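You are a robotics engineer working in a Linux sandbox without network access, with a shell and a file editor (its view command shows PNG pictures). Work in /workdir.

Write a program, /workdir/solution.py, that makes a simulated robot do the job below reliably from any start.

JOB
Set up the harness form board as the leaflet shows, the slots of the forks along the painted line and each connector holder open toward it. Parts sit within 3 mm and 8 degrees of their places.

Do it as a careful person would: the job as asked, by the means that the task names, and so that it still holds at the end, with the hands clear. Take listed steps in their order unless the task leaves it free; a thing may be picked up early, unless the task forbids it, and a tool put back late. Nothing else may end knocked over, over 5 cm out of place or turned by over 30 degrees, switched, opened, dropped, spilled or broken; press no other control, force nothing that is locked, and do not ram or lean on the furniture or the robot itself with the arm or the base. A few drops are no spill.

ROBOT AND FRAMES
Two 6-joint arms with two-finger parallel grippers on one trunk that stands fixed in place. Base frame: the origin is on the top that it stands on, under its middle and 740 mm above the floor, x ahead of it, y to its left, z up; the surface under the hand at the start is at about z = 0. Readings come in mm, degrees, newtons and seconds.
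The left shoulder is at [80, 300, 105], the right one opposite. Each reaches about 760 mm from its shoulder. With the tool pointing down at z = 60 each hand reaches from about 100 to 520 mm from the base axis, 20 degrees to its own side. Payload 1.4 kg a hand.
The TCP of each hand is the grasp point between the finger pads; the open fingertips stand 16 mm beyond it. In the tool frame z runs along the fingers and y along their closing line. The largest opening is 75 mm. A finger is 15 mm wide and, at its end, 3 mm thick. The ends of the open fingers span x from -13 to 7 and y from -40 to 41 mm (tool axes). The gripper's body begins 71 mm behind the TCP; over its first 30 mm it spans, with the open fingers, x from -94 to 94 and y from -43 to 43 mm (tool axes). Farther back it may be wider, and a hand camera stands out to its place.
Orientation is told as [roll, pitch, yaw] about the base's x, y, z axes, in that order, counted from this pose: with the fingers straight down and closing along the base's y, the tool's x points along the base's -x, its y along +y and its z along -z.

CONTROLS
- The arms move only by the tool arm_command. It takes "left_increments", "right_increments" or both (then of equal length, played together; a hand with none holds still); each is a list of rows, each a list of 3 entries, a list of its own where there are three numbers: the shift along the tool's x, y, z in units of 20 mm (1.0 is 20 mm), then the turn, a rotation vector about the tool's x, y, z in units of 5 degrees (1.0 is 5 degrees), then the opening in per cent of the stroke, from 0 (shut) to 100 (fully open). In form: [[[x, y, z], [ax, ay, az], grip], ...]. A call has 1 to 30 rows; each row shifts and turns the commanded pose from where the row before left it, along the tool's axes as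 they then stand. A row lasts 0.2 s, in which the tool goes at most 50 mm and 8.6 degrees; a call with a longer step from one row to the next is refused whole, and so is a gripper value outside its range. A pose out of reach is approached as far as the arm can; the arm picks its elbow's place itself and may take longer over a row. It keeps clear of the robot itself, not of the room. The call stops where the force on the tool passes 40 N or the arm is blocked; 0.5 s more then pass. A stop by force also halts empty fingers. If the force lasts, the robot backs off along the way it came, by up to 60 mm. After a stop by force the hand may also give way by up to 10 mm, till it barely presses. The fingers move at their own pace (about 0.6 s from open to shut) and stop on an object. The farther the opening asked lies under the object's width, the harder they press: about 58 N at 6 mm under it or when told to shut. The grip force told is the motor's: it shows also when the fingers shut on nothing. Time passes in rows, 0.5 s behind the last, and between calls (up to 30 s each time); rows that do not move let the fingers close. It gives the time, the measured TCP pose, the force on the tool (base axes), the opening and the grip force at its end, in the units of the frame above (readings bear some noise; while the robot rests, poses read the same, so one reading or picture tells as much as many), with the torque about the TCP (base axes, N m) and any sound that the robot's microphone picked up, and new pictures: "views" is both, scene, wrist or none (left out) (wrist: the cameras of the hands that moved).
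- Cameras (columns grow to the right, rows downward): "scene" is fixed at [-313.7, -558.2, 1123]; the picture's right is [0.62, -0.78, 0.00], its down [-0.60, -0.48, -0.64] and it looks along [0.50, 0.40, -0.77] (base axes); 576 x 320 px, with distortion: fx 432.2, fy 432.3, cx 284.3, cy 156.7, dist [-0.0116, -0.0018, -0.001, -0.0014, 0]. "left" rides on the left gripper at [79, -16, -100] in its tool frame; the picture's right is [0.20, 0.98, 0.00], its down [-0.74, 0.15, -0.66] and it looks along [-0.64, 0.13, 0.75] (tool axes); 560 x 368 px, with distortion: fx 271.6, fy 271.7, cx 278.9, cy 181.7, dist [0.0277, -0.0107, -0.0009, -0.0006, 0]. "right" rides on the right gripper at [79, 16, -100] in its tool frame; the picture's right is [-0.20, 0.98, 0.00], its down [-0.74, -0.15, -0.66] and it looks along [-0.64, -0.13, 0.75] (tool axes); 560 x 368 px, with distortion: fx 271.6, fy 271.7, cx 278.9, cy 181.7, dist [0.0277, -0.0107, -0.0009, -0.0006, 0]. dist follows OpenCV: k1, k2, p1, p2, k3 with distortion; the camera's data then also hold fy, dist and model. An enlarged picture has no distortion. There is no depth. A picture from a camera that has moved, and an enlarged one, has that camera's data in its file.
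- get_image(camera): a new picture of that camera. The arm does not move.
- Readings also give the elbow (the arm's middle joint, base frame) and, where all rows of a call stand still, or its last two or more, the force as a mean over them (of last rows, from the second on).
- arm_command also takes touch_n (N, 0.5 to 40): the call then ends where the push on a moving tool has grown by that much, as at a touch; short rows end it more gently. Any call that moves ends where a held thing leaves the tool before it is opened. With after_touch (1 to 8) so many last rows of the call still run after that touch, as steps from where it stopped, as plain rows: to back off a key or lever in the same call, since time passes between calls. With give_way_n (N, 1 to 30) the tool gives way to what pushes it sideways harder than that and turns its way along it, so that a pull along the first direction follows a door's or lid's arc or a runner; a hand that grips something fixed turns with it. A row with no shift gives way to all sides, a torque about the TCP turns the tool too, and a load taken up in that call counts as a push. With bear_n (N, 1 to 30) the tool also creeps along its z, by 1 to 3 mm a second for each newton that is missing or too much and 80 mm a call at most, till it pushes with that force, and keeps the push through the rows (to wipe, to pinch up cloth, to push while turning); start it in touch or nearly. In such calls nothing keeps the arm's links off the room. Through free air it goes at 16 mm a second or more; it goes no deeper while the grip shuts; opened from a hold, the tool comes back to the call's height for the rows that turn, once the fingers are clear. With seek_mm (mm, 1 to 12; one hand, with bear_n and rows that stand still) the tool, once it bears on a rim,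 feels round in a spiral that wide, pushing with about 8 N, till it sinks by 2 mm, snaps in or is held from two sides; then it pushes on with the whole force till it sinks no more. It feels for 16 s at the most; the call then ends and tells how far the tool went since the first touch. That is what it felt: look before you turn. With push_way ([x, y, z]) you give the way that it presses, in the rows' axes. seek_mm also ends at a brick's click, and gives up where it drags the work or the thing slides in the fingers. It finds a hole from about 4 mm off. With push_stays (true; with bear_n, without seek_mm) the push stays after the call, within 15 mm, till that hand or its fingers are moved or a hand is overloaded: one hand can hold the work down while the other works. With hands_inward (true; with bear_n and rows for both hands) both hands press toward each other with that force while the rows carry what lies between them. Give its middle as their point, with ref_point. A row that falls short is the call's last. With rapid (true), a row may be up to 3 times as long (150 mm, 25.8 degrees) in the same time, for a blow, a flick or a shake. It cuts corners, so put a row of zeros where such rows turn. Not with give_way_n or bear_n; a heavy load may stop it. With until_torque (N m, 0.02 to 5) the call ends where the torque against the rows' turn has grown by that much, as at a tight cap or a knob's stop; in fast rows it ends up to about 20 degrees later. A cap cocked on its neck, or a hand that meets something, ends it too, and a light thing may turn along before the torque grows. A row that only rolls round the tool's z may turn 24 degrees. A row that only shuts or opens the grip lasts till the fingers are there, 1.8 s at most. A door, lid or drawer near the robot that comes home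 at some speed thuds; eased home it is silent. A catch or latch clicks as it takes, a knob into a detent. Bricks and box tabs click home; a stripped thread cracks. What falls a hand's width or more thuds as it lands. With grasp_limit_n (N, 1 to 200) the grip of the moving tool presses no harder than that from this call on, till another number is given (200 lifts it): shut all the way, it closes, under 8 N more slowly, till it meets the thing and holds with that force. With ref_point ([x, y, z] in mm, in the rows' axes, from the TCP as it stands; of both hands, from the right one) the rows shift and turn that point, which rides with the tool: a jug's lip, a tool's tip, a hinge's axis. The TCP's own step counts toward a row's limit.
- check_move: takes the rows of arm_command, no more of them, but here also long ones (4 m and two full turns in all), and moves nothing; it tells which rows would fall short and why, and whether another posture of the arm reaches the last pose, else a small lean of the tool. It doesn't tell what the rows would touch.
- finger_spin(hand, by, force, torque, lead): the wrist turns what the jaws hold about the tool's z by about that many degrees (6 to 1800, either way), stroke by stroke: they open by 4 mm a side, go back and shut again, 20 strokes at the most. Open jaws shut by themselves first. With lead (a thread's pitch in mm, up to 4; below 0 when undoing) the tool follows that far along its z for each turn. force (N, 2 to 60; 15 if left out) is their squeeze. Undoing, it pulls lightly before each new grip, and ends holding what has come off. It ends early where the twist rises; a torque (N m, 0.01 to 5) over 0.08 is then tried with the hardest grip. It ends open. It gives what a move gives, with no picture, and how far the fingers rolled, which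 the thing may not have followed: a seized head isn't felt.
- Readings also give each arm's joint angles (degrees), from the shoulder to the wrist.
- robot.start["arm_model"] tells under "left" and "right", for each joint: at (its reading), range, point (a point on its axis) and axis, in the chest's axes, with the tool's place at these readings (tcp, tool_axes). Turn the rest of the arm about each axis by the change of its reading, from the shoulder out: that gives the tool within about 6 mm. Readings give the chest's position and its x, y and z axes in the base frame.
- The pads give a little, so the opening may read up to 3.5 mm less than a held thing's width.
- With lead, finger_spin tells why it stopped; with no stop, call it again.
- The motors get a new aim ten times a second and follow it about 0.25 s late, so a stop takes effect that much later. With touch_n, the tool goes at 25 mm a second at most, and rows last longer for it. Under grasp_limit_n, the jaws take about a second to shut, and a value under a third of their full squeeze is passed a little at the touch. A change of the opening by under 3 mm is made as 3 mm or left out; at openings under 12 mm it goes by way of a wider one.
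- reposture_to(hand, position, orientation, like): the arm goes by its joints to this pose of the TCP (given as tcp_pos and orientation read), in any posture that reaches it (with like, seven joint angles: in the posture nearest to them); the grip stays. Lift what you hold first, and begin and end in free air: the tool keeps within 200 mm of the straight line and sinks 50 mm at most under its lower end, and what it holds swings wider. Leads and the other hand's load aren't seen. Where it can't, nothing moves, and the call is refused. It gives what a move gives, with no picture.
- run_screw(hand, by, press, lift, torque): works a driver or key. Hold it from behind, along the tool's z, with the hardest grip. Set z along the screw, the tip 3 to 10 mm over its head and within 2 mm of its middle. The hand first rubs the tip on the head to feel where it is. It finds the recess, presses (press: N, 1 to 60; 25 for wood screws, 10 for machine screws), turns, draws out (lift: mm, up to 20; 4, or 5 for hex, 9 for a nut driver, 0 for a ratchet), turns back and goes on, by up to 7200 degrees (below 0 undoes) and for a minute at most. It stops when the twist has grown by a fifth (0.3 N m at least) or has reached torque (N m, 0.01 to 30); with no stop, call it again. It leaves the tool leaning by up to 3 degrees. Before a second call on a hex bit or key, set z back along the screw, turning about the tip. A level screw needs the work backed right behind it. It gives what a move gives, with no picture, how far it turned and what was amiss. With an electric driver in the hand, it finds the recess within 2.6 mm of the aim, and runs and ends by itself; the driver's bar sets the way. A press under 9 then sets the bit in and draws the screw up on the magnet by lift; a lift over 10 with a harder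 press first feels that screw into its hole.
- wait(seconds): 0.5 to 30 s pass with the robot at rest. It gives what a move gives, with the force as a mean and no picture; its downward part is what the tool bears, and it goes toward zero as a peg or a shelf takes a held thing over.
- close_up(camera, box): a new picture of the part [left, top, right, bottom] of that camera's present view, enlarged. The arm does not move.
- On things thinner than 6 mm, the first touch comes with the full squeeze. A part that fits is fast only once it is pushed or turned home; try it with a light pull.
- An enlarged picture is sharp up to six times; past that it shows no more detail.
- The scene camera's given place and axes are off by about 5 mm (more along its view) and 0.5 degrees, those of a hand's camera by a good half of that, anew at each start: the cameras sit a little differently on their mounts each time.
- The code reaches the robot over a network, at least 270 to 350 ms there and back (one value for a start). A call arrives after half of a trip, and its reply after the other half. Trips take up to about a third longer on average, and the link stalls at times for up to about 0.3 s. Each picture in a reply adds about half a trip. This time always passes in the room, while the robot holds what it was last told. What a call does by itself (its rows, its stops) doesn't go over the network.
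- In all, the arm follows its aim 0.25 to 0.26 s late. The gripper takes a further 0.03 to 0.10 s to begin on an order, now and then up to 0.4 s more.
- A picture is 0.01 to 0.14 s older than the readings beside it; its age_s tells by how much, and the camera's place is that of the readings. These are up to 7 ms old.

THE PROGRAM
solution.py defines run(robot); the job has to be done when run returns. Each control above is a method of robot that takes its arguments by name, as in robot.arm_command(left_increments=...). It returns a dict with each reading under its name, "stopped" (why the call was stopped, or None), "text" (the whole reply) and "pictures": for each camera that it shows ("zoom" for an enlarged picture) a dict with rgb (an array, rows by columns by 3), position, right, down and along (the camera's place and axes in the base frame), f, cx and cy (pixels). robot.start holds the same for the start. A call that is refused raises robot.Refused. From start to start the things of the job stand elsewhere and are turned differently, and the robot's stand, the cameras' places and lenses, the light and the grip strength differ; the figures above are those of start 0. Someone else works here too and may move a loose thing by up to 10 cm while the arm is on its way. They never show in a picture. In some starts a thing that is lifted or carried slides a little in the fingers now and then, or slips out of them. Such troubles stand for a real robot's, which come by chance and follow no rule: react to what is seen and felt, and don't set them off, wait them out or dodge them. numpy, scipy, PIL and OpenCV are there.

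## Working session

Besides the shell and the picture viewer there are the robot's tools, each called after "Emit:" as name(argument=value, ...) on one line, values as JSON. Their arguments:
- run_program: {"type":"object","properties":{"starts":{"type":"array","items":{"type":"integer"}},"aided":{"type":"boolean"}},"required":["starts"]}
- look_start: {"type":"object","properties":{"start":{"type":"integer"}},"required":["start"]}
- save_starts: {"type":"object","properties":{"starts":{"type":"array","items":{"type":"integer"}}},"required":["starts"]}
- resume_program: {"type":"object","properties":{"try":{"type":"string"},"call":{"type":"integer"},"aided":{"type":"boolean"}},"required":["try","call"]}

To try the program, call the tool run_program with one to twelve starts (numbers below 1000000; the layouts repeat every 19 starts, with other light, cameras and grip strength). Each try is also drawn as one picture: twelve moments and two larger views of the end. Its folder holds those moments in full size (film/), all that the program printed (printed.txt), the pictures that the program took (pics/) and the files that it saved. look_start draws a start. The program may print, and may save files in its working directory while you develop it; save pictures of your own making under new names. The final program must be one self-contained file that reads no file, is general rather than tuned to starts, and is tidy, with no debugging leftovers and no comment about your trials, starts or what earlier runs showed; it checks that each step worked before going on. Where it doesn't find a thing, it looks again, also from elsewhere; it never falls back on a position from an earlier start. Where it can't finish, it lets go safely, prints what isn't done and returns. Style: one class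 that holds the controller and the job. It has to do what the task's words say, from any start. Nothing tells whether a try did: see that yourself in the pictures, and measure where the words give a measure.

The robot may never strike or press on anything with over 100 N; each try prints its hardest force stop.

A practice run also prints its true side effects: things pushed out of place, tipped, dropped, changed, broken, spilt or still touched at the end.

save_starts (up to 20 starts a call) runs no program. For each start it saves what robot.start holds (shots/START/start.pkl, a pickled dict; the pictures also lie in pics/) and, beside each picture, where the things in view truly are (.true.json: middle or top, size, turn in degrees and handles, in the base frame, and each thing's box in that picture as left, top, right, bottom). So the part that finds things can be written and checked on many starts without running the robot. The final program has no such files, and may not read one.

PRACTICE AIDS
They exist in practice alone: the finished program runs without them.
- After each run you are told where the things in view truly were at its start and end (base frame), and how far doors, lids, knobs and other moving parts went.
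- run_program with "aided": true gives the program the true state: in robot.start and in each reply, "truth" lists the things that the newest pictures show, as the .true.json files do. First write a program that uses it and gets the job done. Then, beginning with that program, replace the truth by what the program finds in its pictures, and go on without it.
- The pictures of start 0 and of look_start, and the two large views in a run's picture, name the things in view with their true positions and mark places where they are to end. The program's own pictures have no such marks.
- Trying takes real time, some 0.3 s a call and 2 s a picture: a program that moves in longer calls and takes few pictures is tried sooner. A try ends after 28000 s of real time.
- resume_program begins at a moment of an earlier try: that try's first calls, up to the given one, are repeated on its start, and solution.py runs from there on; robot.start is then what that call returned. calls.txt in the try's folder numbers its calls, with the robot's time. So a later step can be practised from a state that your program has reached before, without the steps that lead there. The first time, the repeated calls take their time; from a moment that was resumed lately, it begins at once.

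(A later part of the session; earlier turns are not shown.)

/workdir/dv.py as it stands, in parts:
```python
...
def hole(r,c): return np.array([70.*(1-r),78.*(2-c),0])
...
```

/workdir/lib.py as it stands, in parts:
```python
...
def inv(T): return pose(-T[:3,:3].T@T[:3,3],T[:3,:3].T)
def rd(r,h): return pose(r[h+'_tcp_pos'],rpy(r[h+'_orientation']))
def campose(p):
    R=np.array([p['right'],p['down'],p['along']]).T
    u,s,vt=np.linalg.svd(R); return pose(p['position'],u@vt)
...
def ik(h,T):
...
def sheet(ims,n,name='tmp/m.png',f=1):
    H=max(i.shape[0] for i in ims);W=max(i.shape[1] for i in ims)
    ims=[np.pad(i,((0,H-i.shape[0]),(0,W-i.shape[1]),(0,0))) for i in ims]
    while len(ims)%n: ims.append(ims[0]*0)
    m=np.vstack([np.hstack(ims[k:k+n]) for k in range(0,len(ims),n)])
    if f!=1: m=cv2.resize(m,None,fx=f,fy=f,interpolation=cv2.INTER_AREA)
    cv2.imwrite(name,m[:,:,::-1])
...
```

```bash
cd /workdir && cat > src/10_head.py <<'E'
"""Sets up the harness form board: three connector holders, three corner posts, four routing forks.

Lengths are in mm and angles in degrees. The world frame is the board's: its origin lies on the table under the
board's middle, x points away from the robot, y to the left and z up. A part's frame has its origin at the foot of
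the peg and z along the peg; a fork's slot runs along x and a holder is open toward +x.
"""
import heapq
from itertools import product
from types import SimpleNamespace as Record

import cv2
import numpy as np
from numpy.linalg import inv, norm
from scipy.optimize import least_squares
from scipy.spatial import ConvexHull
from scipy.spatial.transform import Rotation

# The leaflet's steps in their order: colour of the part, its hole as (row, column), and its turn on the board.
STEPS = [("black", (2, 4), 90), ("green", (0, 4), 90), ("red", (1, 0), -90),
         ("yellow", (0, 3), 0), ("yellow", (1, 3), 0), ("yellow", (2, 1), 0),
         ("blue", (1, 1), 90), ("blue", (1, 2), 90), ("blue", (2, 2), 90), ("blue", (2, 3), 90)]
PAINTED_LINE = [((1, 0), (1, 1)), ((1, 1), (1, 2)), ((1, 2), (1, 3)), ((1, 3), (0, 3)), ((0, 3), (0, 4)),
                ((1, 1), (2, 1)), ((2, 1), (2, 2)), ((2, 2), (2, 3)), ((2, 3), (2, 4))]
KINDS = {"black": "holder", "green": "holder", "red": "holder", "yellow": "post", "blue": "fork"}

BOARD_HALF = (105, 190, 11)
BLOCK_HALF = (95, 48, 11)
BOARD_TOP = 22
PEG_LENGTH = 15
FINGERTIP = 16
STROKE = 75
JOINT_RANGE = np.array([[-148, 173], [-88, 118], [2, 175], [-88, 88], [2, 178], [-118, 118]])
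PARKED = np.array([0, -30, 85, 80, 90, 0.0])
X, Y, Z = np.eye(3)
E
cat > src/20_geom.py <<'E'
# ---------------------------------------------------------------------------------------------------- geometry

def pose(place=(0, 0, 0), turn=(0, 0, 0)):
    """Rigid transforms from places and rotation vectors."""
    place, turn = np.broadcast_arrays(np.asarray(place, float), np.asarray(turn, float))
    T = np.zeros(place.shape[:-1] + (4, 4))
    T[..., :3, :3] = Rotation.from_rotvec(np.radians(turn).reshape(-1, 3)).as_matrix().reshape(place.shape + (3,))
    T[..., :3, 3] = place
    T[..., 3, 3] = 1
    return T


def spin(axis, angle):
    return pose(turn=np.multiply.outer(angle, axis))


def twist(T):
    """The shift and the rotation vector of transforms, as six numbers each."""
    turn = Rotation.from_matrix(T[..., :3, :3].reshape(-1, 3, 3)).as_rotvec(degrees=True)
    return np.concatenate([T[..., :3, 3], turn.reshape(T.shape[:-2] + (3,))], -1)


def untwist(x):
    return pose(x[..., :3], x[..., 3:])


def apply(T, points):
    """One point or a list of points, moved by each of the transforms."""
    points = np.asarray(points, float)
    if points.ndim == 1:
        return T[..., :3, :3] @ points + T[..., :3, 3]
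    return points @ T[..., :3, :3].swapaxes(-1, -2) + T[..., None, :3, 3]


def turned_about(point, turn):
    return pose(point, turn) @ pose(-np.asarray(point))


def unit(v):
    return v / (norm(v, axis=-1, keepdims=True) + 1e-12)


def angle_between(a, b):
    return np.degrees(np.arccos(np.clip((a * b).sum(-1), -1, 1)))


def box(T, half):
    return Record(T=T, inverse=inv(T), half=np.array(half, float))


def box_distance(points, b):
    """Signed distance of points from a box."""
    beyond = np.abs(apply(b.inverse, points)) - b.half
    return norm(np.maximum(beyond, 0), axis=-1) + np.minimum(beyond.max(-1), 0)


def ray_range(origin, rays, boxes, margin=0):
    """The multiple of each ray at which it enters the first of the boxes."""
    nearest = np.full(rays.shape[:-1], np.inf)
    for b in boxes:
        along = rays @ b.T[:3, :3] + 1e-9
        middle, width = -apply(b.inverse, origin) / along, (b.half + margin) / np.abs(along)
        enter, leave = (middle - width).max(-1), (middle + width).min(-1)
        nearest = np.where((enter < leave) & (leave > 0), np.minimum(nearest, enter), nearest)
    return nearest


def hole_place(hole):
    return np.array([70.0 * (1 - hole[0]), 78.0 * (2 - hole[1]), BOARD_TOP])


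def seat(hole, turn):
    """The pose of a part that is home in a hole."""
    return pose(hole_place(hole) - PEG_LENGTH * Z, turn * Z)


# ------------------------------------------------------------------------------------------------------ shapes

def piece(corners, rounding=0.0):
    """A convex solid: the hull of the corners, grown by the rounding."""
    corners = np.array(corners, float)
    planes = np.unique(ConvexHull(corners).equations.round(4), axis=0) - [0, 0, 0, rounding]
    return Record(corners=corners, rounding=rounding, planes=planes)


def cuboid(xs, ys, zs, rounding):
    return piece(list(product(*[(min(s) + rounding, max(s) - rounding) for s in (xs, ys, zs)])), rounding)


def cylinder(radius, zs):
    return piece(np.vstack([apply(spin(Z, np.arange(0, 360, 15)), (radius, 0, z)) for z in zs]))


def part_shape(pieces, half, turns, ups):
    """A part on its peg; turns map it onto itself, ups are the directions that point up when it is at rest."""
    pieces = [piece([*product((-3.5, 3.5), (-3.5, 3.5), [0]), *product((-5, 5), (-5, 5), (2, 16))])] + pieces
    return Record(pieces=pieces, half=half, middle=half[2] * Z, turns=spin(Z, np.array(turns)), ups=np.array(ups),
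                  corners=np.vstack([p.corners for p in pieces]),
                  roundings=np.concatenate([[p.rounding] * len(p.corners) for p in pieces]))


SHAPES = {
    "holder": part_shape([cuboid((-16, 16), (-15, 15), (15, 27), 1.1), cuboid((-16, -11.7), (-14, 14), (25, 43), 1.1),
                          *[cuboid((-16, 16), (11.2 * s, 15 * s), (25, 43), 1.1) for s in (-1, 1)]],
                         (16, 15, 21.5), [0], [Z, X, -X, Y, -Y, -Z]),
    "post": part_shape([cylinder(11, (15, 18.3)), cylinder(7, (17, 57)), cylinder(10.4, (56.3, 61))],
                       (11, 11, 30.5), [0, 90, 180, 270], [Z, *apply(spin(Z, np.arange(0, 90, 18)), X), -Z]),
    "fork": part_shape([cuboid((-8, 8), (-13, 13), (15, 31), 2),
                        *[cuboid((-6, 6), (7 * s, 13 * s), (27, 61), 1.8) for s in (-1, 1)]],
                       (8, 13, 30.5), [0, 180], [Z, X, Y, -Z]),
}

# Sections of a finger in the tool frame: z, its span in x, and its span in y counted from the pad.
FINGER = np.array([(15.7, -6.9, 5.8, 0, 3), (-11.7, -30.1, 5.8, 0.8, 7.7), (-30.8, -48.2, 5.9, 2.3, 15.5),
                   (-47, -94, 7, 0, 28), (-71, -94, 7, 0, 28)])


def gripper_pieces(opening, sections=len(FINGER)):
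    """The fingers in the tool frame, from their tips back over so many sections."""
    pieces = []
    for side in (-1, 1):
        rings = [list(product((x0 + 0.5, x1 - 0.5), side * (opening / 2 + np.array([y0 + 0.5, y1 - 0.5])), [z]))
                 for z, x0, x1, y0, y1 in FINGER[:sections]]
        pieces += [piece(a + b, 0.5) for a, b in zip(rings, rings[1:])]
    return pieces


def gripper_balls(camera):
    """Balls that fill the shut gripper: x, y, z, radius, and the way along y in which each moves as it opens."""
    balls = []
    for side, z in product((-1, 1), (14.5, 8, 1, -7, -16, -27, -40, -57)):
        x0, x1, y0, y1 = [np.interp(-z, -FINGER[:, 0], column) for column in FINGER.T[1:]]
        radius = (y1 - y0) / 2
        balls += [(x, side * (y0 + radius), z, radius, side) for x in np.linspace(x0 + radius, x1 - radius, 3)]
    balls += [(x, y, -80, 12, 0) for x, y in product((-4, -44, -83), (-32, 32))]
    balls += [(-44, 0, z, 34, 0) for z in (-110, -150, -185)]
    balls += [(*camera + (6, 0, -8), 24, 0), (50, camera[1], -120, 18, 0), (15, 0, -115, 20, 0)]
    return np.array(balls)


# -------------------------------------------------------------------------------------------------- kinematics

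UPPER_ARM, FOREARM, WRIST, ELBOW_BEND = 264.05, 252.24, 74, 13.76
SHOULDER = np.array([20, 0, 105])
TOOL = np.array([44, 0, 166.3])
# Balls that fill the links: number of the link, centre in its frame, radius.
LINK_BALLS = [(1, (0, 0, 130), 42), (1, (0, 0, 200), 42), (2, (0, 0, 0), 55), (2, (-20, 0, 70), 55),
              (2, (-20, 0, 135), 50), (2, (0, 0, 200), 45), (3, (0, 0, 0), 42), (3, (-55, 0, 25), 38),
              (3, (-78, 0, 74), 40)]


def link_frames(side, q):
    """The frames of the six links and of the tool, seen from the foot of the arm."""
    q = np.moveaxis(np.asarray(q, float), -1, 0)
    frames = [spin(Z, -side * q[0])]
    for place, axis, angle in ((SHOULDER, Y, q[1]), (UPPER_ARM * Z, Y, q[2] - ELBOW_BEND),
                               (FOREARM * Z, Y, q[3] + ELBOW_BEND), (WRIST * Z, X, side * (90 - q[4])),
                               (0 * Z, Z, -side * q[5])):
        frames.append(frames[-1] @ pose(place, np.multiply.outer(angle, axis)))
    return frames + [frames[-1] @ pose(TOOL)]


def joint_angles(side, T):
    """Joint angles for tool poses seen from the foot of the arm; out of reach the elbow comes out straight."""
    wrist = apply(T, -TOOL)
    heading = np.degrees(np.arctan2(wrist[..., 1], wrist[..., 0]))
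    R = spin(Z, -heading) @ T
    pitch = (np.arctan2(R[..., 0, 2], R[..., 2, 2]) + np.pi / 4) % (2 * np.pi) - np.pi / 4
    lean = np.arcsin(np.clip(R[..., 1, 2], -1, 1))
    x, y = [R[..., 0, i] * np.cos(pitch) - R[..., 2, i] * np.sin(pitch) for i in (0, 1)]
    out = norm(wrist[..., :2], axis=-1) - SHOULDER[0] - WRIST * np.sin(pitch)
    up = wrist[..., 2] - SHOULDER[2] - WRIST * np.cos(pitch)
    bend = np.arccos(np.clip((out ** 2 + up ** 2 - UPPER_ARM ** 2 - FOREARM ** 2) / (2 * UPPER_ARM * FOREARM), -1, 1))
    shoulder = np.degrees(np.arctan2(out, up) - np.arctan2(FOREARM * np.sin(bend), UPPER_ARM + FOREARM * np.cos(bend)))
    elbow = np.degrees(bend) + ELBOW_BEND
    return np.stack([-side * heading, shoulder, elbow, np.degrees(pitch) - shoulder - elbow,
                     90 + side * np.degrees(lean), side * np.degrees(np.arctan2(y, x))], -1)


def joint_margin(q):
    return np.minimum(q - JOINT_RANGE[:, 0], JOINT_RANGE[:, 1] - q).min(-1)


def joint_errors(side, q, errors):
    """How far the joints truly are from their readings: an offset, a change with the angle, and sag."""
    frames = link_frames(side, q)
    weight = apply(frames[6], (-40, 0, -130))
    load = np.zeros(np.shape(q))
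    for joint, axis, lever in ((1, 1, 300), (2, 1, 300), (3, 1, 100), (4, 0, 100)):
        moment = np.cross(weight - frames[joint][..., :3, 3], -Z)
        load[..., joint] = (moment * frames[joint][..., :3, axis]).sum(-1) / lever
    return errors[0] + errors[1] * np.sin(np.radians(q - np.array([0, 10, 90, 70, 90, 0]))) + errors[2] * load


# What to expect of an arm's errors, by rows: joint offsets, their change, sag, the foot's pose, the camera's pose.
ERROR_SPREAD = np.array([[3, 3, 3, 4, 3, 3], [0.4] * 6, [0.01, 1, 1, 1, 1, 0.01], [1.5, 1.5, 5, 1, 1.5, 0.01],
                         [0.3, 0.3, 0.3, 0.3, 0.3, 0.3]])


def true_frames(side, q, base, errors):
    """World frames of the links and the tool for joint readings q; base is the robot's x, y and heading."""
    foot = pose((*base[:2], 0), base[2] * Z) @ pose((60, 300 * side, 0)) @ untwist(errors[3])
    return [foot @ frame for frame in link_frames(side, q + joint_errors(side, q, errors))]


def read_tool(reply, hand):
    """The tool's pose in the robot's base frame, as the motors read it."""
    turn = Rotation.from_euler("xyz", reply[hand + "_orientation"], degrees=True).as_rotvec(degrees=True)
    return pose(reply[hand + "_tcp_pos"], turn) @ spin(Y, 180)
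E
cat > src/30_vision.py <<'E'
# ------------------------------------------------------------------------------------------------------ vision

def make_view(picture, T):
    """A picture freed of distortion, with its camera's pose."""
    rgb, f = picture["rgb"], picture["f"]
    size = np.array(rgb.shape[1::-1])
    centre = np.array([picture["cx"], picture["cy"]]) - 0.5
    if "dist" in picture:
        K = np.array([[f, 0, centre[0]], [0, f, centre[1]], [0, 0, 1]])
        maps = cv2.initUndistortRectifyMap(K, np.array(picture["dist"], float), None, K, size, cv2.CV_32FC1)
        rgb = cv2.remap(rgb, *maps, cv2.INTER_CUBIC, borderMode=cv2.BORDER_REPLICATE)
    return Record(rgb=rgb.astype(np.float32), T=T, f=f, centre=centre, size=size)


def pixels(view, points):
    """Pixels of points given in the camera's frame."""
    return view.f * points[..., :2] / np.maximum(points[..., 2:], 1) + view.centre


def rays(view, uv):
    """World directions through pixels, scaled to a depth of one."""
    return np.concatenate([(uv - view.centre) / view.f, np.ones_like(uv[..., :1])], -1) @ view.T[:3, :3].T


def in_picture(view, uv, border=3):
    return ((uv > border) & (uv < view.size - 1 - border)).all(-1)


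def sample(image, uv, mode=cv2.INTER_LINEAR):
    if not uv.size:
        return np.zeros(uv.shape[:-1] + image.shape[2:])
    grid = uv.astype(np.float32).reshape(-1, uv.shape[-2], 2)
    return cv2.remap(image, grid, None, mode, borderMode=cv2.BORDER_REPLICATE).reshape(uv.shape[:-1] + image.shape[2:])


def tints(rgb):
    """For each colour of interest, how surely each pixel has it, from -1 to 1."""
    r, g, b = np.moveaxis(np.log(cv2.GaussianBlur(rgb, (0, 0), 0.7) + 8), -1, 0)
    scores = {"blue": (b - r - 0.3) / 0.3,
              "red": (r - g - 0.68) / 0.25,
              "green": np.minimum(g - r - 0.22, g - b) / 0.22,
              "yellow": np.minimum((g - b - 1) / 0.3, (0.7 - r + g) / 0.15),
              "black": np.minimum((4.2 - r) / 0.3, (0.4 - abs(r - b) - 2 * np.maximum(g - r, 0)) / 0.15),
              "white": np.minimum((b - 4.4) / 0.2, (0.3 - abs(r - b)) / 0.1),
              "wood": np.minimum.reduce([r - g - 0.52 * (g - b) - 0.03, r - g - 0.2, 0.62 - r + g]) / 0.05,
              "table": np.minimum.reduce([0.52 * (g - b) + 0.03 - r + g, g - b - 0.3, 0.85 - g + b, r - g]) / 0.05}
    return {name: np.clip(score, -1, 1).astype(np.float32) for name, score in scores.items()}


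def silhouette(view, pieces, C, margin=0.0):
    """The pixels that pieces cover when they stand at C in the camera's frame."""
    mask = np.zeros(view.size[::-1], np.uint8)
    for p in pieces:
        points = apply(C, p.corners)
        hull = cv2.convexHull((16 * pixels(view, points)).astype(np.int32))
        cv2.fillConvexPoly(mask, hull, 1, shift=4)
        width = int(2 * (p.rounding + margin) * view.f / max(points[:, 2].mean(), 20))
        if width > 1:
            cv2.polylines(mask, [hull], True, 1, width, shift=4)
    return mask


def outline(view, pieces, C, step=1.5):
    """Points along the outline of pieces that stand at C in the camera's frame, and the outward picture normals."""
    points, normals, owners, hulls = [], [], [], []
    for number, p in enumerate(pieces):
        corners = apply(C, p.corners)
        corners = corners[cv2.convexHull(pixels(view, corners).astype(np.float32), returnPoints=False)[:, 0]]
        corners = np.vstack([corners, corners[:1]])
        uv, scale = pixels(view, corners), view.f / max(corners[:, 2].mean(), 20)
        sides = np.diff(uv, axis=0)
        lengths, outward = norm(sides, axis=1) + 1e-9, unit(sides[:, ::-1] * (1, -1))
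        hulls.append((outward, (outward * uv[:-1]).sum(1) + p.rounding * scale))
        ends = np.cumsum(lengths)
        along = np.arange(step * scale / 2, ends[-1], step * scale)[:400]
        i = np.searchsorted(ends, along)
        found = corners[i + 1] + (corners[i] - corners[i + 1]) * ((ends[i] - along) / lengths[i])[:, None]
        points.append(found + p.rounding * unit(edge_planes(found, outward[i])))
        normals.append(outward[i])
        owners.append(np.full(len(i), number))
    points, normals, owners = np.vstack(points), np.vstack(normals), np.concatenate(owners)
    uv = pixels(view, points)
    outer = np.ones(len(uv), bool)
    for number, (outward, offsets) in enumerate(hulls):
        outer &= (owners == number) | ((uv @ outward.T - offsets).max(1) > -0.3)
    return points[outer], normals[outer]


def edge_planes(points, normals):
    """Normals of the planes that pass through the camera and through edges in its picture."""
    return np.c_[normals, -(normals * points[:, :2]).sum(1) / np.maximum(points[:, 2], 1)]


def board_edges():
    """Points on the board's rim and on the painted line, each with the direction from dark to light."""
    rectangles = [(BOARD_TOP * Z, BOARD_HALF, -1)]
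    for a, b in PAINTED_LINE:
        a, b = hole_place(a), hole_place(b)
        rectangles.append(((a + b) / 2, np.maximum(abs(a - b) / 2 - 8.2, 2), 1))
    points, ways = [], []
    for (middle, half, sense), axis, side in product(rectangles, (0, 1), (-1, 1)):
        across, along = side * np.eye(3)[axis], np.eye(3)[1 - axis]
        span = half[1 - axis] - 1
        for t in np.linspace(-span, span, max(2, int(span / 3))):
            points.append(middle + half[axis] * across + t * along)
            ways.append(sense * across)
    return np.array(points), np.array(ways)


BOARD_EDGES = board_edges()


def find_edges(image, uv, normals, reach):
    """The shift along each normal to the clearest rise of a grey image or change of a colour one, and its size."""
    shifts = np.arange(-reach - 2.0, reach + 3)
    line = uv[:, None] + shifts[:, None] * normals[:, None]
    profile = sum(sample(image, line + s * normals[:, None, ::-1] * (1, -1)) for s in (-1, 0, 1)) / 3
    rise = profile[:, 2:] - profile[:, :-2]
    if rise.ndim == 3:
        rise = norm(rise, axis=2)
    before, at, after = rise[:, :-2], rise[:, 1:-1], rise[:, 2:]
    best = np.argmax(at * (at >= before) * (at >= after) * np.exp(-0.5 * (shifts[2:-2] / reach) ** 2), 1)
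    before, at, after = [a[np.arange(len(uv)), best] for a in (before, at, after)]
    return shifts[2:-2][best] + np.clip((after - before) / np.maximum(4 * at - 2 * (before + after), 1e-6), -1, 1), at


def align(view, T, match, reaches, frame, spread):
    """Moves a model from T until its edges lie on the picture's.

    match(C, reach) gives edge points in the camera's frame, their picture normals, the shift to the edge found and
    whether one was found. The move is held back by spread, its expected size along and about the axes of frame.
    """
    F = inv(view.T) @ frame
    in_frame = inv(frame) @ T
    prior = np.diag(1 / np.square(spread, dtype=float))
    move = np.eye(4)
    for reach in reaches:
        points, normals, shifts, found = match(F @ move @ in_frame, reach)
        goals = (pixels(view, points) * normals).sum(1) + shifts
        model = apply(inv(F @ move), points)
        for scale in np.maximum(reach * np.array([0.5, 0.3, 0.2, 0.15]), 0.6):
            moved = apply(move, model)
            points = apply(F, moved)
            misses = goals - (pixels(view, points) * normals).sum(1)
            pull = edge_planes(points, normals) * view.f / np.maximum(points[:, 2:], 1) @ F[:3, :3]
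            J = np.c_[pull, np.radians(np.cross(moved, pull))]
            weights = found / (1 + (misses / scale) ** 2) ** 2 / (2 * scale) ** 2
            information = J.T @ (J * weights[:, None])
            move = untwist(np.linalg.solve(information + prior, J.T @ (weights * misses) - prior @ twist(move))) @ move
    hits = found & (abs(misses) < 0.3 * reaches[-1])
    return Record(T=frame @ move @ in_frame, hits=hits.sum(), share=hits.sum() / max(len(hits), 1),
                  information=information)


def outline_matcher(view, pieces, colour):
    """A matcher for align: the outline of pieces against the border of a colour."""
    paling = -view.tints[colour]

    def match(C, reach):
        points, normals = outline(view, pieces, C)
        shown = visible(view, points)
        points, normals = points[shown], normals[shown]
        uv = pixels(view, points)
        shifts, rise = find_edges(paling, uv, normals, reach)
        if reach <= 5:
            shifts += find_edges(view.rgb, uv + shifts[:, None] * normals, normals, 3)[0]
        return points, normals, shifts, rise > 0.25
    return match


def board_matcher(view):
    """A matcher for align: the board's rim and painted line."""
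    blue = np.ascontiguousarray(view.rgb[..., 2])

    def match(C, reach):
        points, ways = apply(C, BOARD_EDGES[0]), BOARD_EDGES[1] @ C[:3, :3].T
        uv = pixels(view, points)
        shown = (points[:, 2] > 20) & in_picture(view, uv) & (sample(view.gripper, uv) == 0)
        points, ways, uv = points[shown], ways[shown], uv[shown]
        planes = np.cross(points, np.cross(C[:3, 2], ways))
        normals = unit(planes[:, :2]) * np.sign((planes * ways).sum(1))[:, None]
        shifts, rise = find_edges(blue, uv, normals, reach)
        return points, normals, shifts, rise > 10
    return match


def visible(view, points):
    """Whether points in the camera's frame are in the picture and in front of everything known."""
    uv = pixels(view, points)
    return (points[..., 2] > 20) & in_picture(view, uv) & (sample(view.depth, uv, cv2.INTER_NEAREST) > points[..., 2] - 4)


def faces_hit(pieces, origin, directions):
    """A number for the way that the face hit by each ray looks (0 for none), all in the pieces' frame."""
    nearest, faces = np.full(len(directions), np.inf), np.zeros(len(directions), int)
    for p in pieces:
        facing = directions @ p.planes[:, :3].T + 1e-12
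        reach = -(p.planes[:, :3] @ origin + p.planes[:, 3]) / facing
        entries = np.where(facing < 0, reach, -np.inf)
        enter = entries.max(1)
        hit = (enter < np.where(facing > 0, reach, np.inf).min(1)) & (enter < nearest)
        nearest[hit] = enter[hit]
        names = (np.round(p.planes * (2, 2, 2, 0.5)) @ (1, 5, 25, 125)).astype(int)
        faces[hit] = names[entries[hit].argmax(1)]
    return faces


def misfit(view, colour, T):
    """How badly a part at T explains the picture: by the area of its colour, and by the shading of its faces."""
    shape = SHAPES[KINDS[colour]]
    corners = apply(inv(view.T) @ T, shape.corners)
    scale = view.f / max(corners[:, 2].min(), 20)
    low, high = pixels(view, corners).min(0) - 8 * scale, pixels(view, corners).max(0) + 8 * scale
    uv = np.stack(np.meshgrid(*np.linspace(low, high, 64).T), -1).reshape(-1, 2)
    faces = faces_hit(shape.pieces, apply(inv(T), view.T[:3, 3]), rays(view, uv) @ T[:3, :3])
    tint = sample(view.tints[colour], uv) * in_picture(view, uv)
    shown = in_picture(view, uv) & (sample(view.depth, uv, cv2.INTER_NEAREST) > corners[:, 2].mean())
    inside, outside = (faces != 0) & shown, (faces == 0) & (sample(view.clutter, uv) == 0)
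    lit = inside & (tint > 0.3)
    if lit.sum() < max(0.15 * (faces != 0).sum(), 20):
        return 1.0, 1.0
    wrong = np.maximum(-tint, 0)[inside].sum() + np.maximum(tint, 0)[outside].sum()
    shade = np.log(sample(view.rgb, uv[lit]).max(1) + 8)
    face = np.unique(faces[lit], return_inverse=True)[1]
    even = (np.bincount(face, shade) / np.bincount(face))[face]
    return min(wrong / inside.sum(), 1.0), np.mean((shade - even) ** 2) / (shade.var() + 1e-4)
E
cat > build.py <<'E'
import glob,sys
body='\n\n'.join(open(f).read() for f in sorted(glob.glob('/workdir/src/[1-8]*.py')))
open('/workdir/core.py','w').write(body)
if len(sys.argv)>1 and sys.argv[1]=='final': open('/workdir/solution.py','w').write(body)
elif len(sys.argv)>1: open('/workdir/solution.py','w').write(body+'\n\n'+open('/workdir/devwrap.py').read()+('\n\n'+open(sys.argv[1]).read() if sys.argv[1]!='dev' else ''))
E
python build.py && cat > t1.py <<'E'
from core import *
import pickle,glob,lib,time
np.set_printoptions(suppress=True,linewidth=200)
q=np.random.default_rng(0).uniform([-60,-30,40,-60,30,-110],[60,60,120,80,150,110],(1000,6))
for s,h in((1,'left'),(-1,'right')):
    T=link_frames(s,q)[6]; print(np.percentile(abs(joint_angles(s,T)-q).max(1),[50,90,99]), abs(lib.ik(h,pose((60,300*s,0))@T)[0]-joint_angles(s,T)).max())
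ims=[]
A=pickle.load(open('runs/006_start0/log.pkl','rb'))
es=[(e[2],'left') for e in A if 'left' in e[2].get('pictures',{})]
B=pickle.load(open('runs/008_start13/log.pkl','rb'))
es=[es[0],es[-1]]+[(e[2],'right') for e in B if 'right' in e[2].get('pictures',{})][3:5]
for r,h in es:
    p=r['pictures'][h];M=inv(read_tool(r,h))@lib.campose(p);v=make_view(p,M);v.tints=tints(v.rgb);v.depth=np.full(v.size[::-1],1e4,np.float32)
    op=r[h+'_opening'];t=time.time()
    f=align(v,np.eye(4),outline_matcher(v,gripper_pieces(op,3),'black'),(14,10,6,4,3,3),M,[3,3,3,.3,.3,.3]);M2=inv(f.T)@M
    print(h,op,twist(inv(M)@M2).round(2),f.hits,f.share,time.time()-t)
    m=silhouette(v,gripper_pieces(op)+[cuboid((-94,7),(-43,43),(-88,-66),0)],inv(M2),1)
    im=(255*(v.rgb/255)**.6).astype(np.uint8);cv2.drawContours(im,cv2.findContours(m,cv2.RETR_LIST,cv2.CHAIN_APPROX_NONE)[0],-1,(255,0,0));ims.append(im)
lib.sheet(ims,2)
E
python t1.py
```

```text
[  0.   0. 180.] 1.9042545318370685e-12
[  0.   0. 180.] 1.9042545318370685e-12
left 74.9 [-0.7  -0.36  1.    0.08  0.06  0.2 ] 149 0.6898148148148148 0.01250457763671875
left 0.0 [-0.41 -2.06 -0.55  0.06 -0.02 -0.01] 26 0.19117647058823528 0.011612176895141602
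right 74.9 [-0.9   0.88  2.97 -0.01 -0.08 -0.12] 136 0.6355140186915887 0.012424468994140625
right 74.9 [-1.01  1.21  3.13  0.02 -0.08 -0.15] 141 0.6619718309859155 0.01143789291381836
```

View /workdir/tmp/m.png

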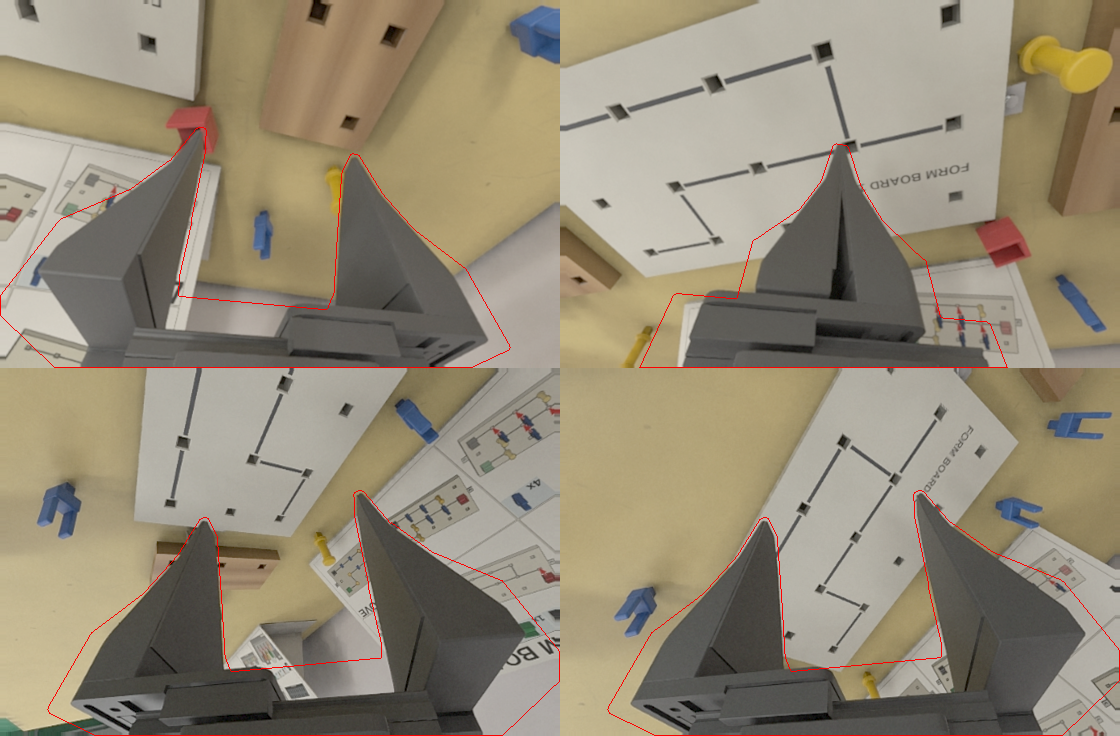

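```bash
cd /workdir && sed -i 's/(-47, -94, 7, 0, 28), (-71/(-47, -94, 7, 1, 25), (-71/' src/20_geom.py && cat > src/40_parts.py <<'E'
# ------------------------------------------------------------------------------------------- the pose of a part

def shortest_turn(a, b):
    """Rotation vectors that take the directions a to b."""
    return unit(np.cross(a, b) + 1e-9 * X) * angle_between(a, b)[..., None]


def attitudes(shape, leaning):
    """Turns that a part may have: at rest on a level top, or leaning in any way."""
    ups = shape.ups
    if leaning:
        rolls = np.arange(0, 360 / len(shape.turns), 22.5)
        ups = np.array([(spin(Z, roll) @ spin(Y, tilt))[:3, 2] for roll in rolls for tilt in range(22, 160, 22)])
    return (spin(Z, np.arange(0, 360, 20 if leaning else 12))[:, None] @ pose(turn=shortest_turn(ups, Z))).reshape(-1, 4, 4)


def gap_under(shape, T, supports):
    """How far parts at T are from touching the nearest of the supports."""
    corners = apply(T, shape.corners)
    return np.min([(box_distance(corners, b) - shape.roundings).min(-1) for b in supports], 0)


def levelled(shape, T):
    """The nearest pose in which the part is at rest on a level top, and the angle to it."""
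    ups = shape.ups @ T[:3, :3].T
    if len(shape.turns) == 4:
        ups = np.array([T[:3, 2], -T[:3, 2], unit(Z - T[2, 2] * T[:3, 2])])
    elif len(shape.turns) == 2:
        ups = np.vstack([ups, -ups])
    turn = shortest_turn(ups[np.argmax(ups[:, 2])], Z)
    return turned_about(apply(T, shape.middle), turn) @ T, norm(turn)


def rough_poses(view, colour, place, supports, leaning):
    """The poses near a place whose silhouettes cover the colour best."""
    shape, eye = SHAPES[KINDS[colour]], view.T[:3, 3]
    turns = attitudes(shape, leaning) @ pose(-shape.middle)
    heights = -(apply(turns, shape.corners)[..., 2] - shape.roundings).min(1)

    def resting(ways):
        low, high = [pose(eye + ways * ((heights + top - eye[2]) / ways[..., 2])[:, None]) @ turns for top in (0, BOARD_TOP)]
        return np.where((gap_under(shape, low, supports) < -9)[:, None, None], high, low)

    seen = apply(inv(view.T), place)
    shrink = 0.75 * seen[2] / view.f
    middle = pixels(view, seen)
    small = Record(f=view.f * shrink, centre=(view.centre - middle) * shrink + 30, size=np.array([61, 61]))
    uv = middle + np.stack(np.meshgrid(*[np.arange(-48, 49)] * 2), -1) / shrink
    tint = sample(cv2.blur(view.tints[colour], (3, 3)), uv) * in_picture(view, uv)
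    tint *= (sample(view.depth, uv, cv2.INTER_NEAREST) > seen[2]) * np.where((sample(view.clutter, uv) > 0) & (tint > 0), 0.3, 1)
    scores, shifts = [], []
    for C in inv(view.T) @ resting(place - eye):
        template = silhouette(small, shape.pieces, C).astype(np.float32)
        _, score, _, shift = cv2.minMaxLoc(cv2.matchTemplate(tint, template, cv2.TM_CCORR))
        scores.append(score)
        shifts.append(shift)
    return resting(rays(view, middle + (np.array(shifts) - 18) / shrink))[np.argsort(scores)[::-1]]


def pose_difference(shape, A, B):
    """The shift and the least turn between poses of a part."""
    shift = norm(apply(A, shape.middle) - apply(B, shape.middle), axis=-1)
    return shift, np.min([norm(twist(inv(A) @ B @ turn)[..., 3:], axis=-1) for turn in shape.turns], 0)


def refined(view, colour, T, spread, frame=None, reaches=(16, 11, 8, 5, 4, 4)):
    """A part's pose fitted to a picture, with the doubt that is left."""
    shape = SHAPES[KINDS[colour]]
    frame = pose(apply(T, shape.middle)) if frame is None else frame
    fit = align(view, T, outline_matcher(view, shape.pieces, colour), reaches, frame, spread)
    area, shading = misfit(view, colour, fit.T)
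    return Record(T=fit.T, doubt=4 * area + (1 - fit.share) + 0.4 * shading, terms=(area, fit.share, shading))


def identify(view, colour, place, supports, earlier=None):
    """The likeliest pose of a part near a place; an earlier record of it offers its pose and its picture."""
    shape = SHAPES[KINDS[colour]]
    fits = []

    def consider(T):
        fit = refined(view, colour, T, [6, 6, 6, 10, 10, 10])
        gap = gap_under(shape, fit.T, supports) / (3 + 0.02 * norm(place - view.T[:3, 3]))
        fit.doubt += min(0.1 * gap ** 2, 1) + 0.1 * min(levelled(shape, fit.T)[1] / 10, 1) ** 2
        fits.append(fit)
        fits.sort(key=lambda f: f.doubt)

    if earlier is not None:
        consider(earlier.T)
    for leaning, count in ((False, 10), (True, 30)):
        tried = []
        for T in rough_poses(view, colour, place, supports, leaning):
            if not tried or pose_difference(shape, np.array(tried), T)[1].min() > 15:
                tried.append(T)
                consider(T)
            if len(tried) == count:
                break
        for T in fits[0].T @ spin(Z, np.arange(1, 4) * 90 / len(shape.turns)):
            consider(T)
        if fits[0].doubt < CLEAR_FIT:
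            break
    return fits


CLEAR_FIT = 0.45
FAIR_FIT = 0.8
E
cat > src/50_job.py <<'E'
# ----------------------------------------------------------------------------------------------------- the job

class Hindered(Exception):
    """A step could not be carried out as planned."""


class FormBoardJob:
    """Finds the board and the parts with the hand cameras and sets the parts, checking each step."""

    def __init__(self, robot):
        self.robot = robot
        self.random = np.random.default_rng(0)
        self.base = np.array([-320.0, 0, 0])
        self.arms = [Record(name=name, side=side, errors=np.zeros((5, 6)), sightings=[], grip=STROKE, held=None)
                     for name, side in (("left", 1), ("right", -1))]
        self.note(robot.start)
        for arm in self.arms:
            arm.mount = self.camera_mount(arm, robot.start["pictures"][arm.name])
            arm.balls = gripper_balls(arm.mount[:3, 3])
        self.table = box(pose(-100 * Z), (2000, 2000, 100))
        self.board = box(pose(BOARD_TOP / 2 * Z), BOARD_HALF)
        self.blocks, self.parts = [], []
        self.leaflet = self.leaflet_box(pose((140, 0, 0)), 350)
        self.ground = np.stack(np.meshgrid(np.arange(-350, 400, 2.0), np.arange(-700, 700, 2.0), [0]), -1)[:, :, 0]
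        self.maps = {name: np.zeros(self.ground.shape[:2], np.float32) for name in ("white", "wood")}
        self.cells = np.array(list(product(range(-330, 341, 20), range(-550, 571, 20), [0])), float)
        self.unseen = np.ones(len(self.cells))

    # --------------------------------------------------------------------------------------------- the arms

    def note(self, reply):
        for arm in self.arms:
            if arm.name + "_tcp_pos" in reply:
                arm.q = joint_angles(arm.side, pose((-60, -300 * arm.side, 0)) @ read_tool(reply, arm.name))
                arm.opening = reply[arm.name + "_opening"]
                arm.force = np.array(reply[arm.name + "_wrist_force"])
        return reply

    def other(self, arm):
        return self.arms[arm is self.arms[0]]

    def tool(self, arm, q=None):
        """Where the tool truly is at these joint readings, or at the present ones."""
        return true_frames(arm.side, arm.q if q is None else q, self.base, arm.errors)[6]

    def joints(self, arm, T):
        """The joint readings at which the tool truly is at T, and how far they are from a limit."""
        foot = pose((*self.base[:2], 0), self.base[2] * Z) @ pose((60, 300 * arm.side, 0)) @ untwist(arm.errors[3])
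        true = joint_angles(arm.side, inv(foot) @ T)
        q = true - joint_errors(arm.side, true - arm.errors[0], arm.errors)
        return q, np.minimum(joint_margin(q), np.minimum(true[..., 2], q[..., 2]) - ELBOW_BEND - 10)

    def supports(self):
        return [self.table, self.board] + self.blocks

    @staticmethod
    def leaflet_box(edge, half_width):
        """The leaflet, leaning back from its lower edge."""
        return box(edge @ spin(Y, 28) @ pose((40, 0, 150)), (42, half_width, 158))

    def robot_boxes(self, arm, whole=False):
        """The robot's feet and mast and the other arm; with whole also this arm up to its wrist."""
        base = pose((*self.base[:2], 0), self.base[2] * Z)
        boxes = [box(base @ pose((0, 0, 42)), (46, 46, 42)), box(base @ pose((-50, 0, 350)), (80, 32, 270))]
        for each in self.arms:
            frames = true_frames(each.side, each.q, self.base, each.errors)
            boxes += [box(base @ pose((60, 300 * each.side, 10)), (38, 101, 10)),
                      box(base @ pose((64, 300 * each.side, 72)), (50, 48, 72))]
            if whole or each is not arm:
                boxes += [box(frames[1] @ pose((0, 0, 140)), (38, 45, 170)),
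                          box(frames[2] @ pose((-15, 0, 125)), (55, 45, 165))]
            if each is not arm:
                boxes += [box(frames[3] @ pose((-38, 0, 40)), (78, 45, 80)),
                          box(frames[6] @ pose((0, 0, -62)), (100, 66, 80))]
        return boxes

    def surroundings(self):
        """The leaflet, and the bounds of the work place: the walls and the neighbouring station."""
        return [self.leaflet, box(pose((510, 0, 0)), (100, 2000, 1000)), box(pose((0, 770, 0)), (2000, 100, 1000)),
                box(pose((-45, -600, 0)), (85, 102, 45)), box(pose((0, -900, 0)), (400, 290, 70)),
                box(pose((320, -860, 0)), (200, 320, 280))]

    def part_boxes(self, but=None):
        return [box(p.T @ pose(p.shape.middle), p.shape.half if p.sure else (28, 28, p.shape.half[2]))
                for p in self.parts if p is not but]

    def clearance(self, arm, q, opening=None, but=None):
        """The room around the arm and what it holds at each row of joint readings, and its lowest height."""
        frames = true_frames(arm.side, q, self.base, arm.errors)
        opening = np.reshape(max(arm.grip, arm.opening) if opening is None else opening, (-1, 1, 1))
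        centres = [apply(frames[6], arm.balls[:, :3] + opening / 2 * arm.balls[:, 4:] * Y)]
        radii = [arm.balls[:, 3] + np.clip((-arm.balls[:, 2] - 20) / 20, 0, 4)]
        for link, centre, radius in LINK_BALLS:
            centres.append(apply(frames[link], [centre]))
            radii.append([radius])
        if arm.held:
            shape = arm.held.shape
            centres.append(apply(frames[6] @ arm.held.in_hand, np.outer([6, 27, 2 * shape.half[2] - 12], Z)))
            radii.append([7] + [norm(shape.half[:2])] * 2)
        centres, radii = np.concatenate(centres, 1).astype(np.float32), np.concatenate(radii)
        middle = apply(frames[6], (0, 0, -60))
        room = np.full(len(centres), 60.0)
        for b in self.supports() + self.surroundings() + self.robot_boxes(arm) + self.part_boxes(but):
            near = box_distance(middle, b) < (260 if b.half.max() < 40 else 2000)
            if near.any():
                room[near] = np.minimum(room[near], (box_distance(centres[near], b) - radii).min(1))
        return room, (centres[..., 2] - radii).min(1)

    def raised(self, arm, T, shift):
        """Joint readings for the tool shifted from T, leaning outward no more than the wrist needs; or None."""
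        heading = self.base[2] - arm.side * self.joints(arm, T)[0][0]
        leans = np.outer(np.arange(0, 45, 1.5), -spin(Z, heading)[:3, 1])
        q, margin = self.joints(arm, pose(shift) @ turned_about(T[:3, 3], leans) @ T)
        return q[np.argmax(margin > 1.5)] if (margin > 1.5).any() else None

    def between(self, arm, a, b, step):
        """Joint readings after a up to b, with the tool moving at most step mm or a fifth as many degrees each."""
        tools = link_frames(arm.side, np.linspace(a, b, 9))[6]
        moves = twist(inv(tools[:-1]) @ tools[1:])
        length = 8 * max(norm(moves[:, :3], axis=1).max(), 5 * norm(moves[:, 3:], axis=1).max())
        return np.linspace(a, b, int(length / step) + 2)[1:]

    def find_way(self, arm, goal):
        """Joint readings to pass on a clear way to the goal, high above loose things where it can; or None."""
        nodes = [arm.q, goal]
        for q in (arm.q, goal):
            T = self.tool(arm, q)
            up = max(125 - T[2, 3], 25) * Z
            inward = -spin(Z, self.base[2] - arm.side * q[0])[:3, 0]
            nodes += [self.raised(arm, T, up + more) for more in (0, 40 * Z, 80 * inward, -60 * inward)]
            nodes += [np.r_[q[0], -15, 100, 80, 90, q[5]], np.r_[q[0], PARKED[1:]]]
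        nodes = [q for q in nodes if q is not None]
        ends = self.clearance(arm, np.array(nodes[:2]))[0]
        queue, done = [(0.0, True, [0])], set()
        while queue:
            cost, checked, way = heapq.heappop(queue)
            if way[-1] in done:
                continue
            if not checked:
                room, height = self.clearance(arm, self.between(arm, nodes[way[-2]], nodes[way[-1]], 15))
                if room.min() > min([10] + [ends[i] - 1.5 for i in way[-2:] if i < 2]):
                    risk = 2 * np.maximum(25 - room, 0).sum() + 1.5 * np.maximum(80 - height, 0).sum()
                    heapq.heappush(queue, (cost + risk, True, way))
            elif way[-1] == 1:
                return [nodes[i] for i in way[1:]]
            else:
                done.add(way[-1])
                for i in set(range(len(nodes))) - done:
                    length = norm((nodes[i] - nodes[way[-1]]) * (6, 6, 5, 4, 4, 2))
                    heapq.heappush(queue, (cost + length + 20, False, way + [i]))
        return None

    def rows(self, arm, path):
        """The rows that take the tool from where it is read through these joint readings."""
        tools = link_frames(arm.side, np.vstack([arm.q, path]))[6]
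        return [[(move[:3] / 20).tolist(), (move[3:] / 5).tolist(), 100 * arm.grip / STROKE]
                for move in twist(inv(tools[:-1]) @ tools[1:])]

    def send(self, arm, rows, **options):
        for first in range(0, len(rows), 30):
            reply = self.note(self.robot.arm_command(**{arm.name + "_increments": rows[first:first + 30]}, **options))
            if reply["stopped"] or "out of reach" in reply["text"]:
                return False
        return True

    def follow(self, arm, way, step=36):
        """Goes through joint readings, starting and ending gently."""
        path = np.vstack([arm.q] + [self.between(arm, a, b, step) for a, b in zip([arm.q] + way, way)])
        path = np.vstack([(2 * path[0] + path[1]) / 3, path[1:-1], (path[-2] + 3 * path[-1]) / 4, path[-1]])
        return self.send(arm, self.rows(arm, path))

    def allowed(self, arm, way):
        """Whether the robot says that it can go through these joint readings."""
        count = 30 // len(way)
        path = np.vstack([np.linspace(a, b, count + 1)[1:] for a, b in zip([arm.q] + way, way)])
        try:
            reply = self.robot.check_move(**{arm.name + "_increments": self.rows(arm, path)})
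        except self.robot.Refused:
            return False
        return "short" not in reply["text"]

    def travel(self, arm, goal, then=()):
        """Takes the arm to the goal, if there is a way and the robot could then go on as given."""
        if abs(self.other(arm).q - PARKED).max() > 8 and goal is not PARKED:
            self.travel(self.other(arm), PARKED)
        way = self.find_way(arm, goal)
        return way is not None and self.allowed(arm, way + list(then)) and self.follow(arm, way)

    # -------------------------------------------------------------------------------------------- calibration

    @staticmethod
    def camera_mount(arm, picture):
        """The camera's pose in the tool frame, corrected by where the fingers appear."""
        camera = pose(picture["position"])
        camera[:3, :3] = Rotation.from_matrix(np.transpose([picture[k] for k in ("right", "down", "along")])).as_matrix()
        mount = inv(pose((60, 300 * arm.side, 0)) @ link_frames(arm.side, arm.q)[6]) @ camera
        view = make_view(picture, mount)
        view.tints = {"dark": np.clip((4.45 - np.log(view.rgb[..., 0] + 8)) / 0.3, -1, 1)}
        view.depth = np.full(view.size[::-1], 1000, np.float32)
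        match = outline_matcher(view, gripper_pieces(arm.opening, 3), "dark")
        fits = [align(view, pose(shift), match, (14, 10, 6, 4, 3, 3), mount, [6, 6, 6, 0.3, 0.3, 0.3])
                for shift in 4 * np.array([0 * X, X, -X, Y, -Y, Z, -Z])]
        return inv(max(fits, key=lambda fit: fit.hits).T) @ mount

    def sight_board(self, arm, view):
        """Measures the camera's pose against the board, if enough of it shows, and learns from that."""
        match, frame = board_matcher(view), self.tool(arm, view.q)
        loose = len(arm.sightings) < 3
        best = None
        for attempt in range(60 if loose else 1):
            jolt = frame @ untwist(min(attempt, 1) * self.random.normal(size=6) * (14, 14, 8, 2, 2, 2)) @ inv(frame)
            reaches = (30, 20, 12, 8, 5, 3, 3) if loose else (8, 5, 3, 3)
            fit = align(view, jolt, match, reaches, frame, [20, 20, 20, 5, 5, 5])
            if best is None or fit.hits * fit.share > best.hits * best.share:
                best = fit
            if best.share > 0.8:
                break
        if best.hits < (200 if loose else 60) or best.share < 0.6:
            return
        tool = inv(best.T) @ frame
        covariance = inv(best.information + 1e-3 * np.eye(6)) + np.diag([0.4, 0.4, 0.4, 0.1, 0.1, 0.1]) ** 2
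        arm.sightings.append(Record(q=view.q, inverse=inv(tool), weight=inv(np.linalg.cholesky(covariance))))
        self.calibrate()
        view.T = self.camera(arm, view.q)

    def calibrate(self):
        """Fits the robot's place and the errors of both arms to all sightings of the board."""
        def misses(x):
            found = [x[3:], 1e-3 * (x[:3] - self.base)]
            for arm, errors in zip(self.arms, x[3:].reshape(2, 5, 6) * ERROR_SPREAD):
                if arm.sightings:
                    q, inverse, weight = [np.array([vars(s)[k] for s in arm.sightings]) for k in ("q", "inverse", "weight")]
                    miss = weight @ twist(inverse @ true_frames(arm.side, q, x[:3], errors)[6] @ untwist(errors[4]))[..., None]
                    miss[-1] *= 2
                    found.append(miss.ravel())
            return np.concatenate(found)

        start = np.r_[self.base, np.ravel([arm.errors / ERROR_SPREAD for arm in self.arms])]
        x = least_squares(misses, start, loss="soft_l1", f_scale=3, x_scale="jac", max_nfev=12, ftol=1e-3).x
        self.base = x[:3]
        for arm, errors in zip(self.arms, x[3:].reshape(2, 5, 6) * ERROR_SPREAD):
            arm.errors = errors

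    def camera(self, arm, q):
        return self.tool(arm, q) @ untwist(arm.errors[4]) @ arm.mount

    def find_board(self):
        """Looks over the table from above each arm's foot till the board is found."""
        for arm in self.arms:
            self.follow(arm, [PARKED])
        views = []
        for headings in ((-5, 40), (-35, 18, 60), (5, 30)):
            for arm in self.arms:
                for heading in headings:
                    self.follow(arm, [np.array([heading, -18, 100, 86, 90, 0.0])])
                    views.append((arm, self.picture(arm)))
                    self.chart(views[-1][1])
                self.follow(arm, [PARKED])
            place, score = self.find_rectangle("white", BOARD_HALF, 30, np.zeros(3), (150, 520), range(-30, 31, 3))
            if score > 0.15:
                self.base = twist(inv(place) @ pose((*self.base[:2], 0), self.base[2] * Z))[[0, 1, 5]]
                for chart in self.maps.values():
                    chart[:] = 0
                for arm, view in sorted(views, key=lambda pair: abs(self.tool(pair[0], pair[1].q)[1, 3])):
                    view.T = self.camera(arm, view.q)
                    self.sight_board(arm, view)
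                if any(arm.sightings for arm in self.arms):
                    return views
        raise Hindered("the board was not found")

    def learn_arms(self):
        """Looks at the board from varied postures till the errors of both arms are known."""
        views = self.find_board()
        rim = BOARD_EDGES[0][::8]
        for arm in sorted(self.arms, key=lambda a: -len(a.sightings)):
            def worth(q, cameras):
                known = np.array([s.q for s in arm.sightings] + [arm.q])
                novelty = norm((q[:, None] - known) * (1, 1, 1, 1, 1, 0.5), axis=2).min(1)
                return 150 * self.in_sight(cameras, rim).mean(1) + np.minimum(novelty, 70)

            for _ in range(9):
                if len(arm.sightings) >= 6:
                    break
                if self.go_looking(arm, rim, (230, 380), worth, 55 if len(arm.sightings) < 2 else 30):
                    views.append((arm, self.picture(arm)))
                    self.sight_board(arm, views[-1][1])
                    if len(arm.sightings) > 3:
                        self.take_in(arm, views[-1][1])
        for arm, view in views:
            view.T = self.camera(arm, view.q)
            self.chart(view)
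        self.place_furniture()

    # ------------------------------------------------------------------------------------------------ looking

    def picture(self, arm):
        reply = self.note(self.robot.get_image(camera=arm.name))
        return self.view_of(arm, reply["pictures"][arm.name])

    def view_of(self, arm, picture):
        view = make_view(picture, self.camera(arm, arm.q))
        view.q, view.tints = arm.q, tints(view.rgb)
        gripper = gripper_pieces(arm.opening) + [cuboid((-94, 7), (-43, 43), (-88, -65), 0)]
        view.gripper = silhouette(view, gripper, inv(arm.mount), 1)
        return view

    def mark_known(self, arm, view, but=None):
        """Notes for each pixel how far off the first known thing is, and whether colours there may mislead."""
        ways = rays(view, np.stack(np.meshgrid(*[np.arange(1.5, n, 4) for n in view.size]), -1))
        eye = view.T[:3, 3]
        plain = ray_range(eye, ways, self.supports())
        busy = ray_range(eye, ways, self.surroundings() + self.robot_boxes(arm, whole=True), 2)
        parts = ray_range(eye, ways, [b for b, p in zip(self.part_boxes(), self.parts) if p.sure and p is not but])

        def whole(image):
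            return cv2.resize(image.astype(np.float32), view.size, interpolation=cv2.INTER_NEAREST)

        view.ground = whole(np.minimum(plain, 2000))
        view.depth = whole(np.minimum.reduce([plain, busy, parts]).clip(0, 2000)) * (view.gripper == 0)
        view.clutter = np.maximum(whole(busy < plain + 1), view.gripper)

    def close_up(self, arm, view, place, but=None):
        """An enlarged picture around a place in the arm's present view; None if the place is outside it."""
        seen = apply(inv(view.T), place)
        uv = pixels(view, seen)
        if seen[2] < 40 or not in_picture(view, uv):
            return None
        half = view.size / 2 * np.clip(100 * view.f * norm(seen) / seen[2] ** 2 / view.size[1], 1 / 6, 0.8)
        uv = np.clip(uv, half, view.size - half)
        reply = self.robot.close_up(camera=arm.name, box=np.r_[uv - half, uv + half].round().tolist())
        near = self.view_of(arm, reply["pictures"]["zoom"])
        self.mark_known(arm, near, but)
        return near

    def look(self, arm, but=None):
        view = self.picture(arm)
        self.sight_board(arm, view)
        self.take_in(arm, view, but)
        return view

    def chart(self, view):
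        """Enters in the maps where the picture shows white and wooden things on the table."""
        points = [apply(inv(view.T), self.ground + height * Z) for height in (0, BOARD_TOP)]
        low, high = [pixels(view, p) for p in points]
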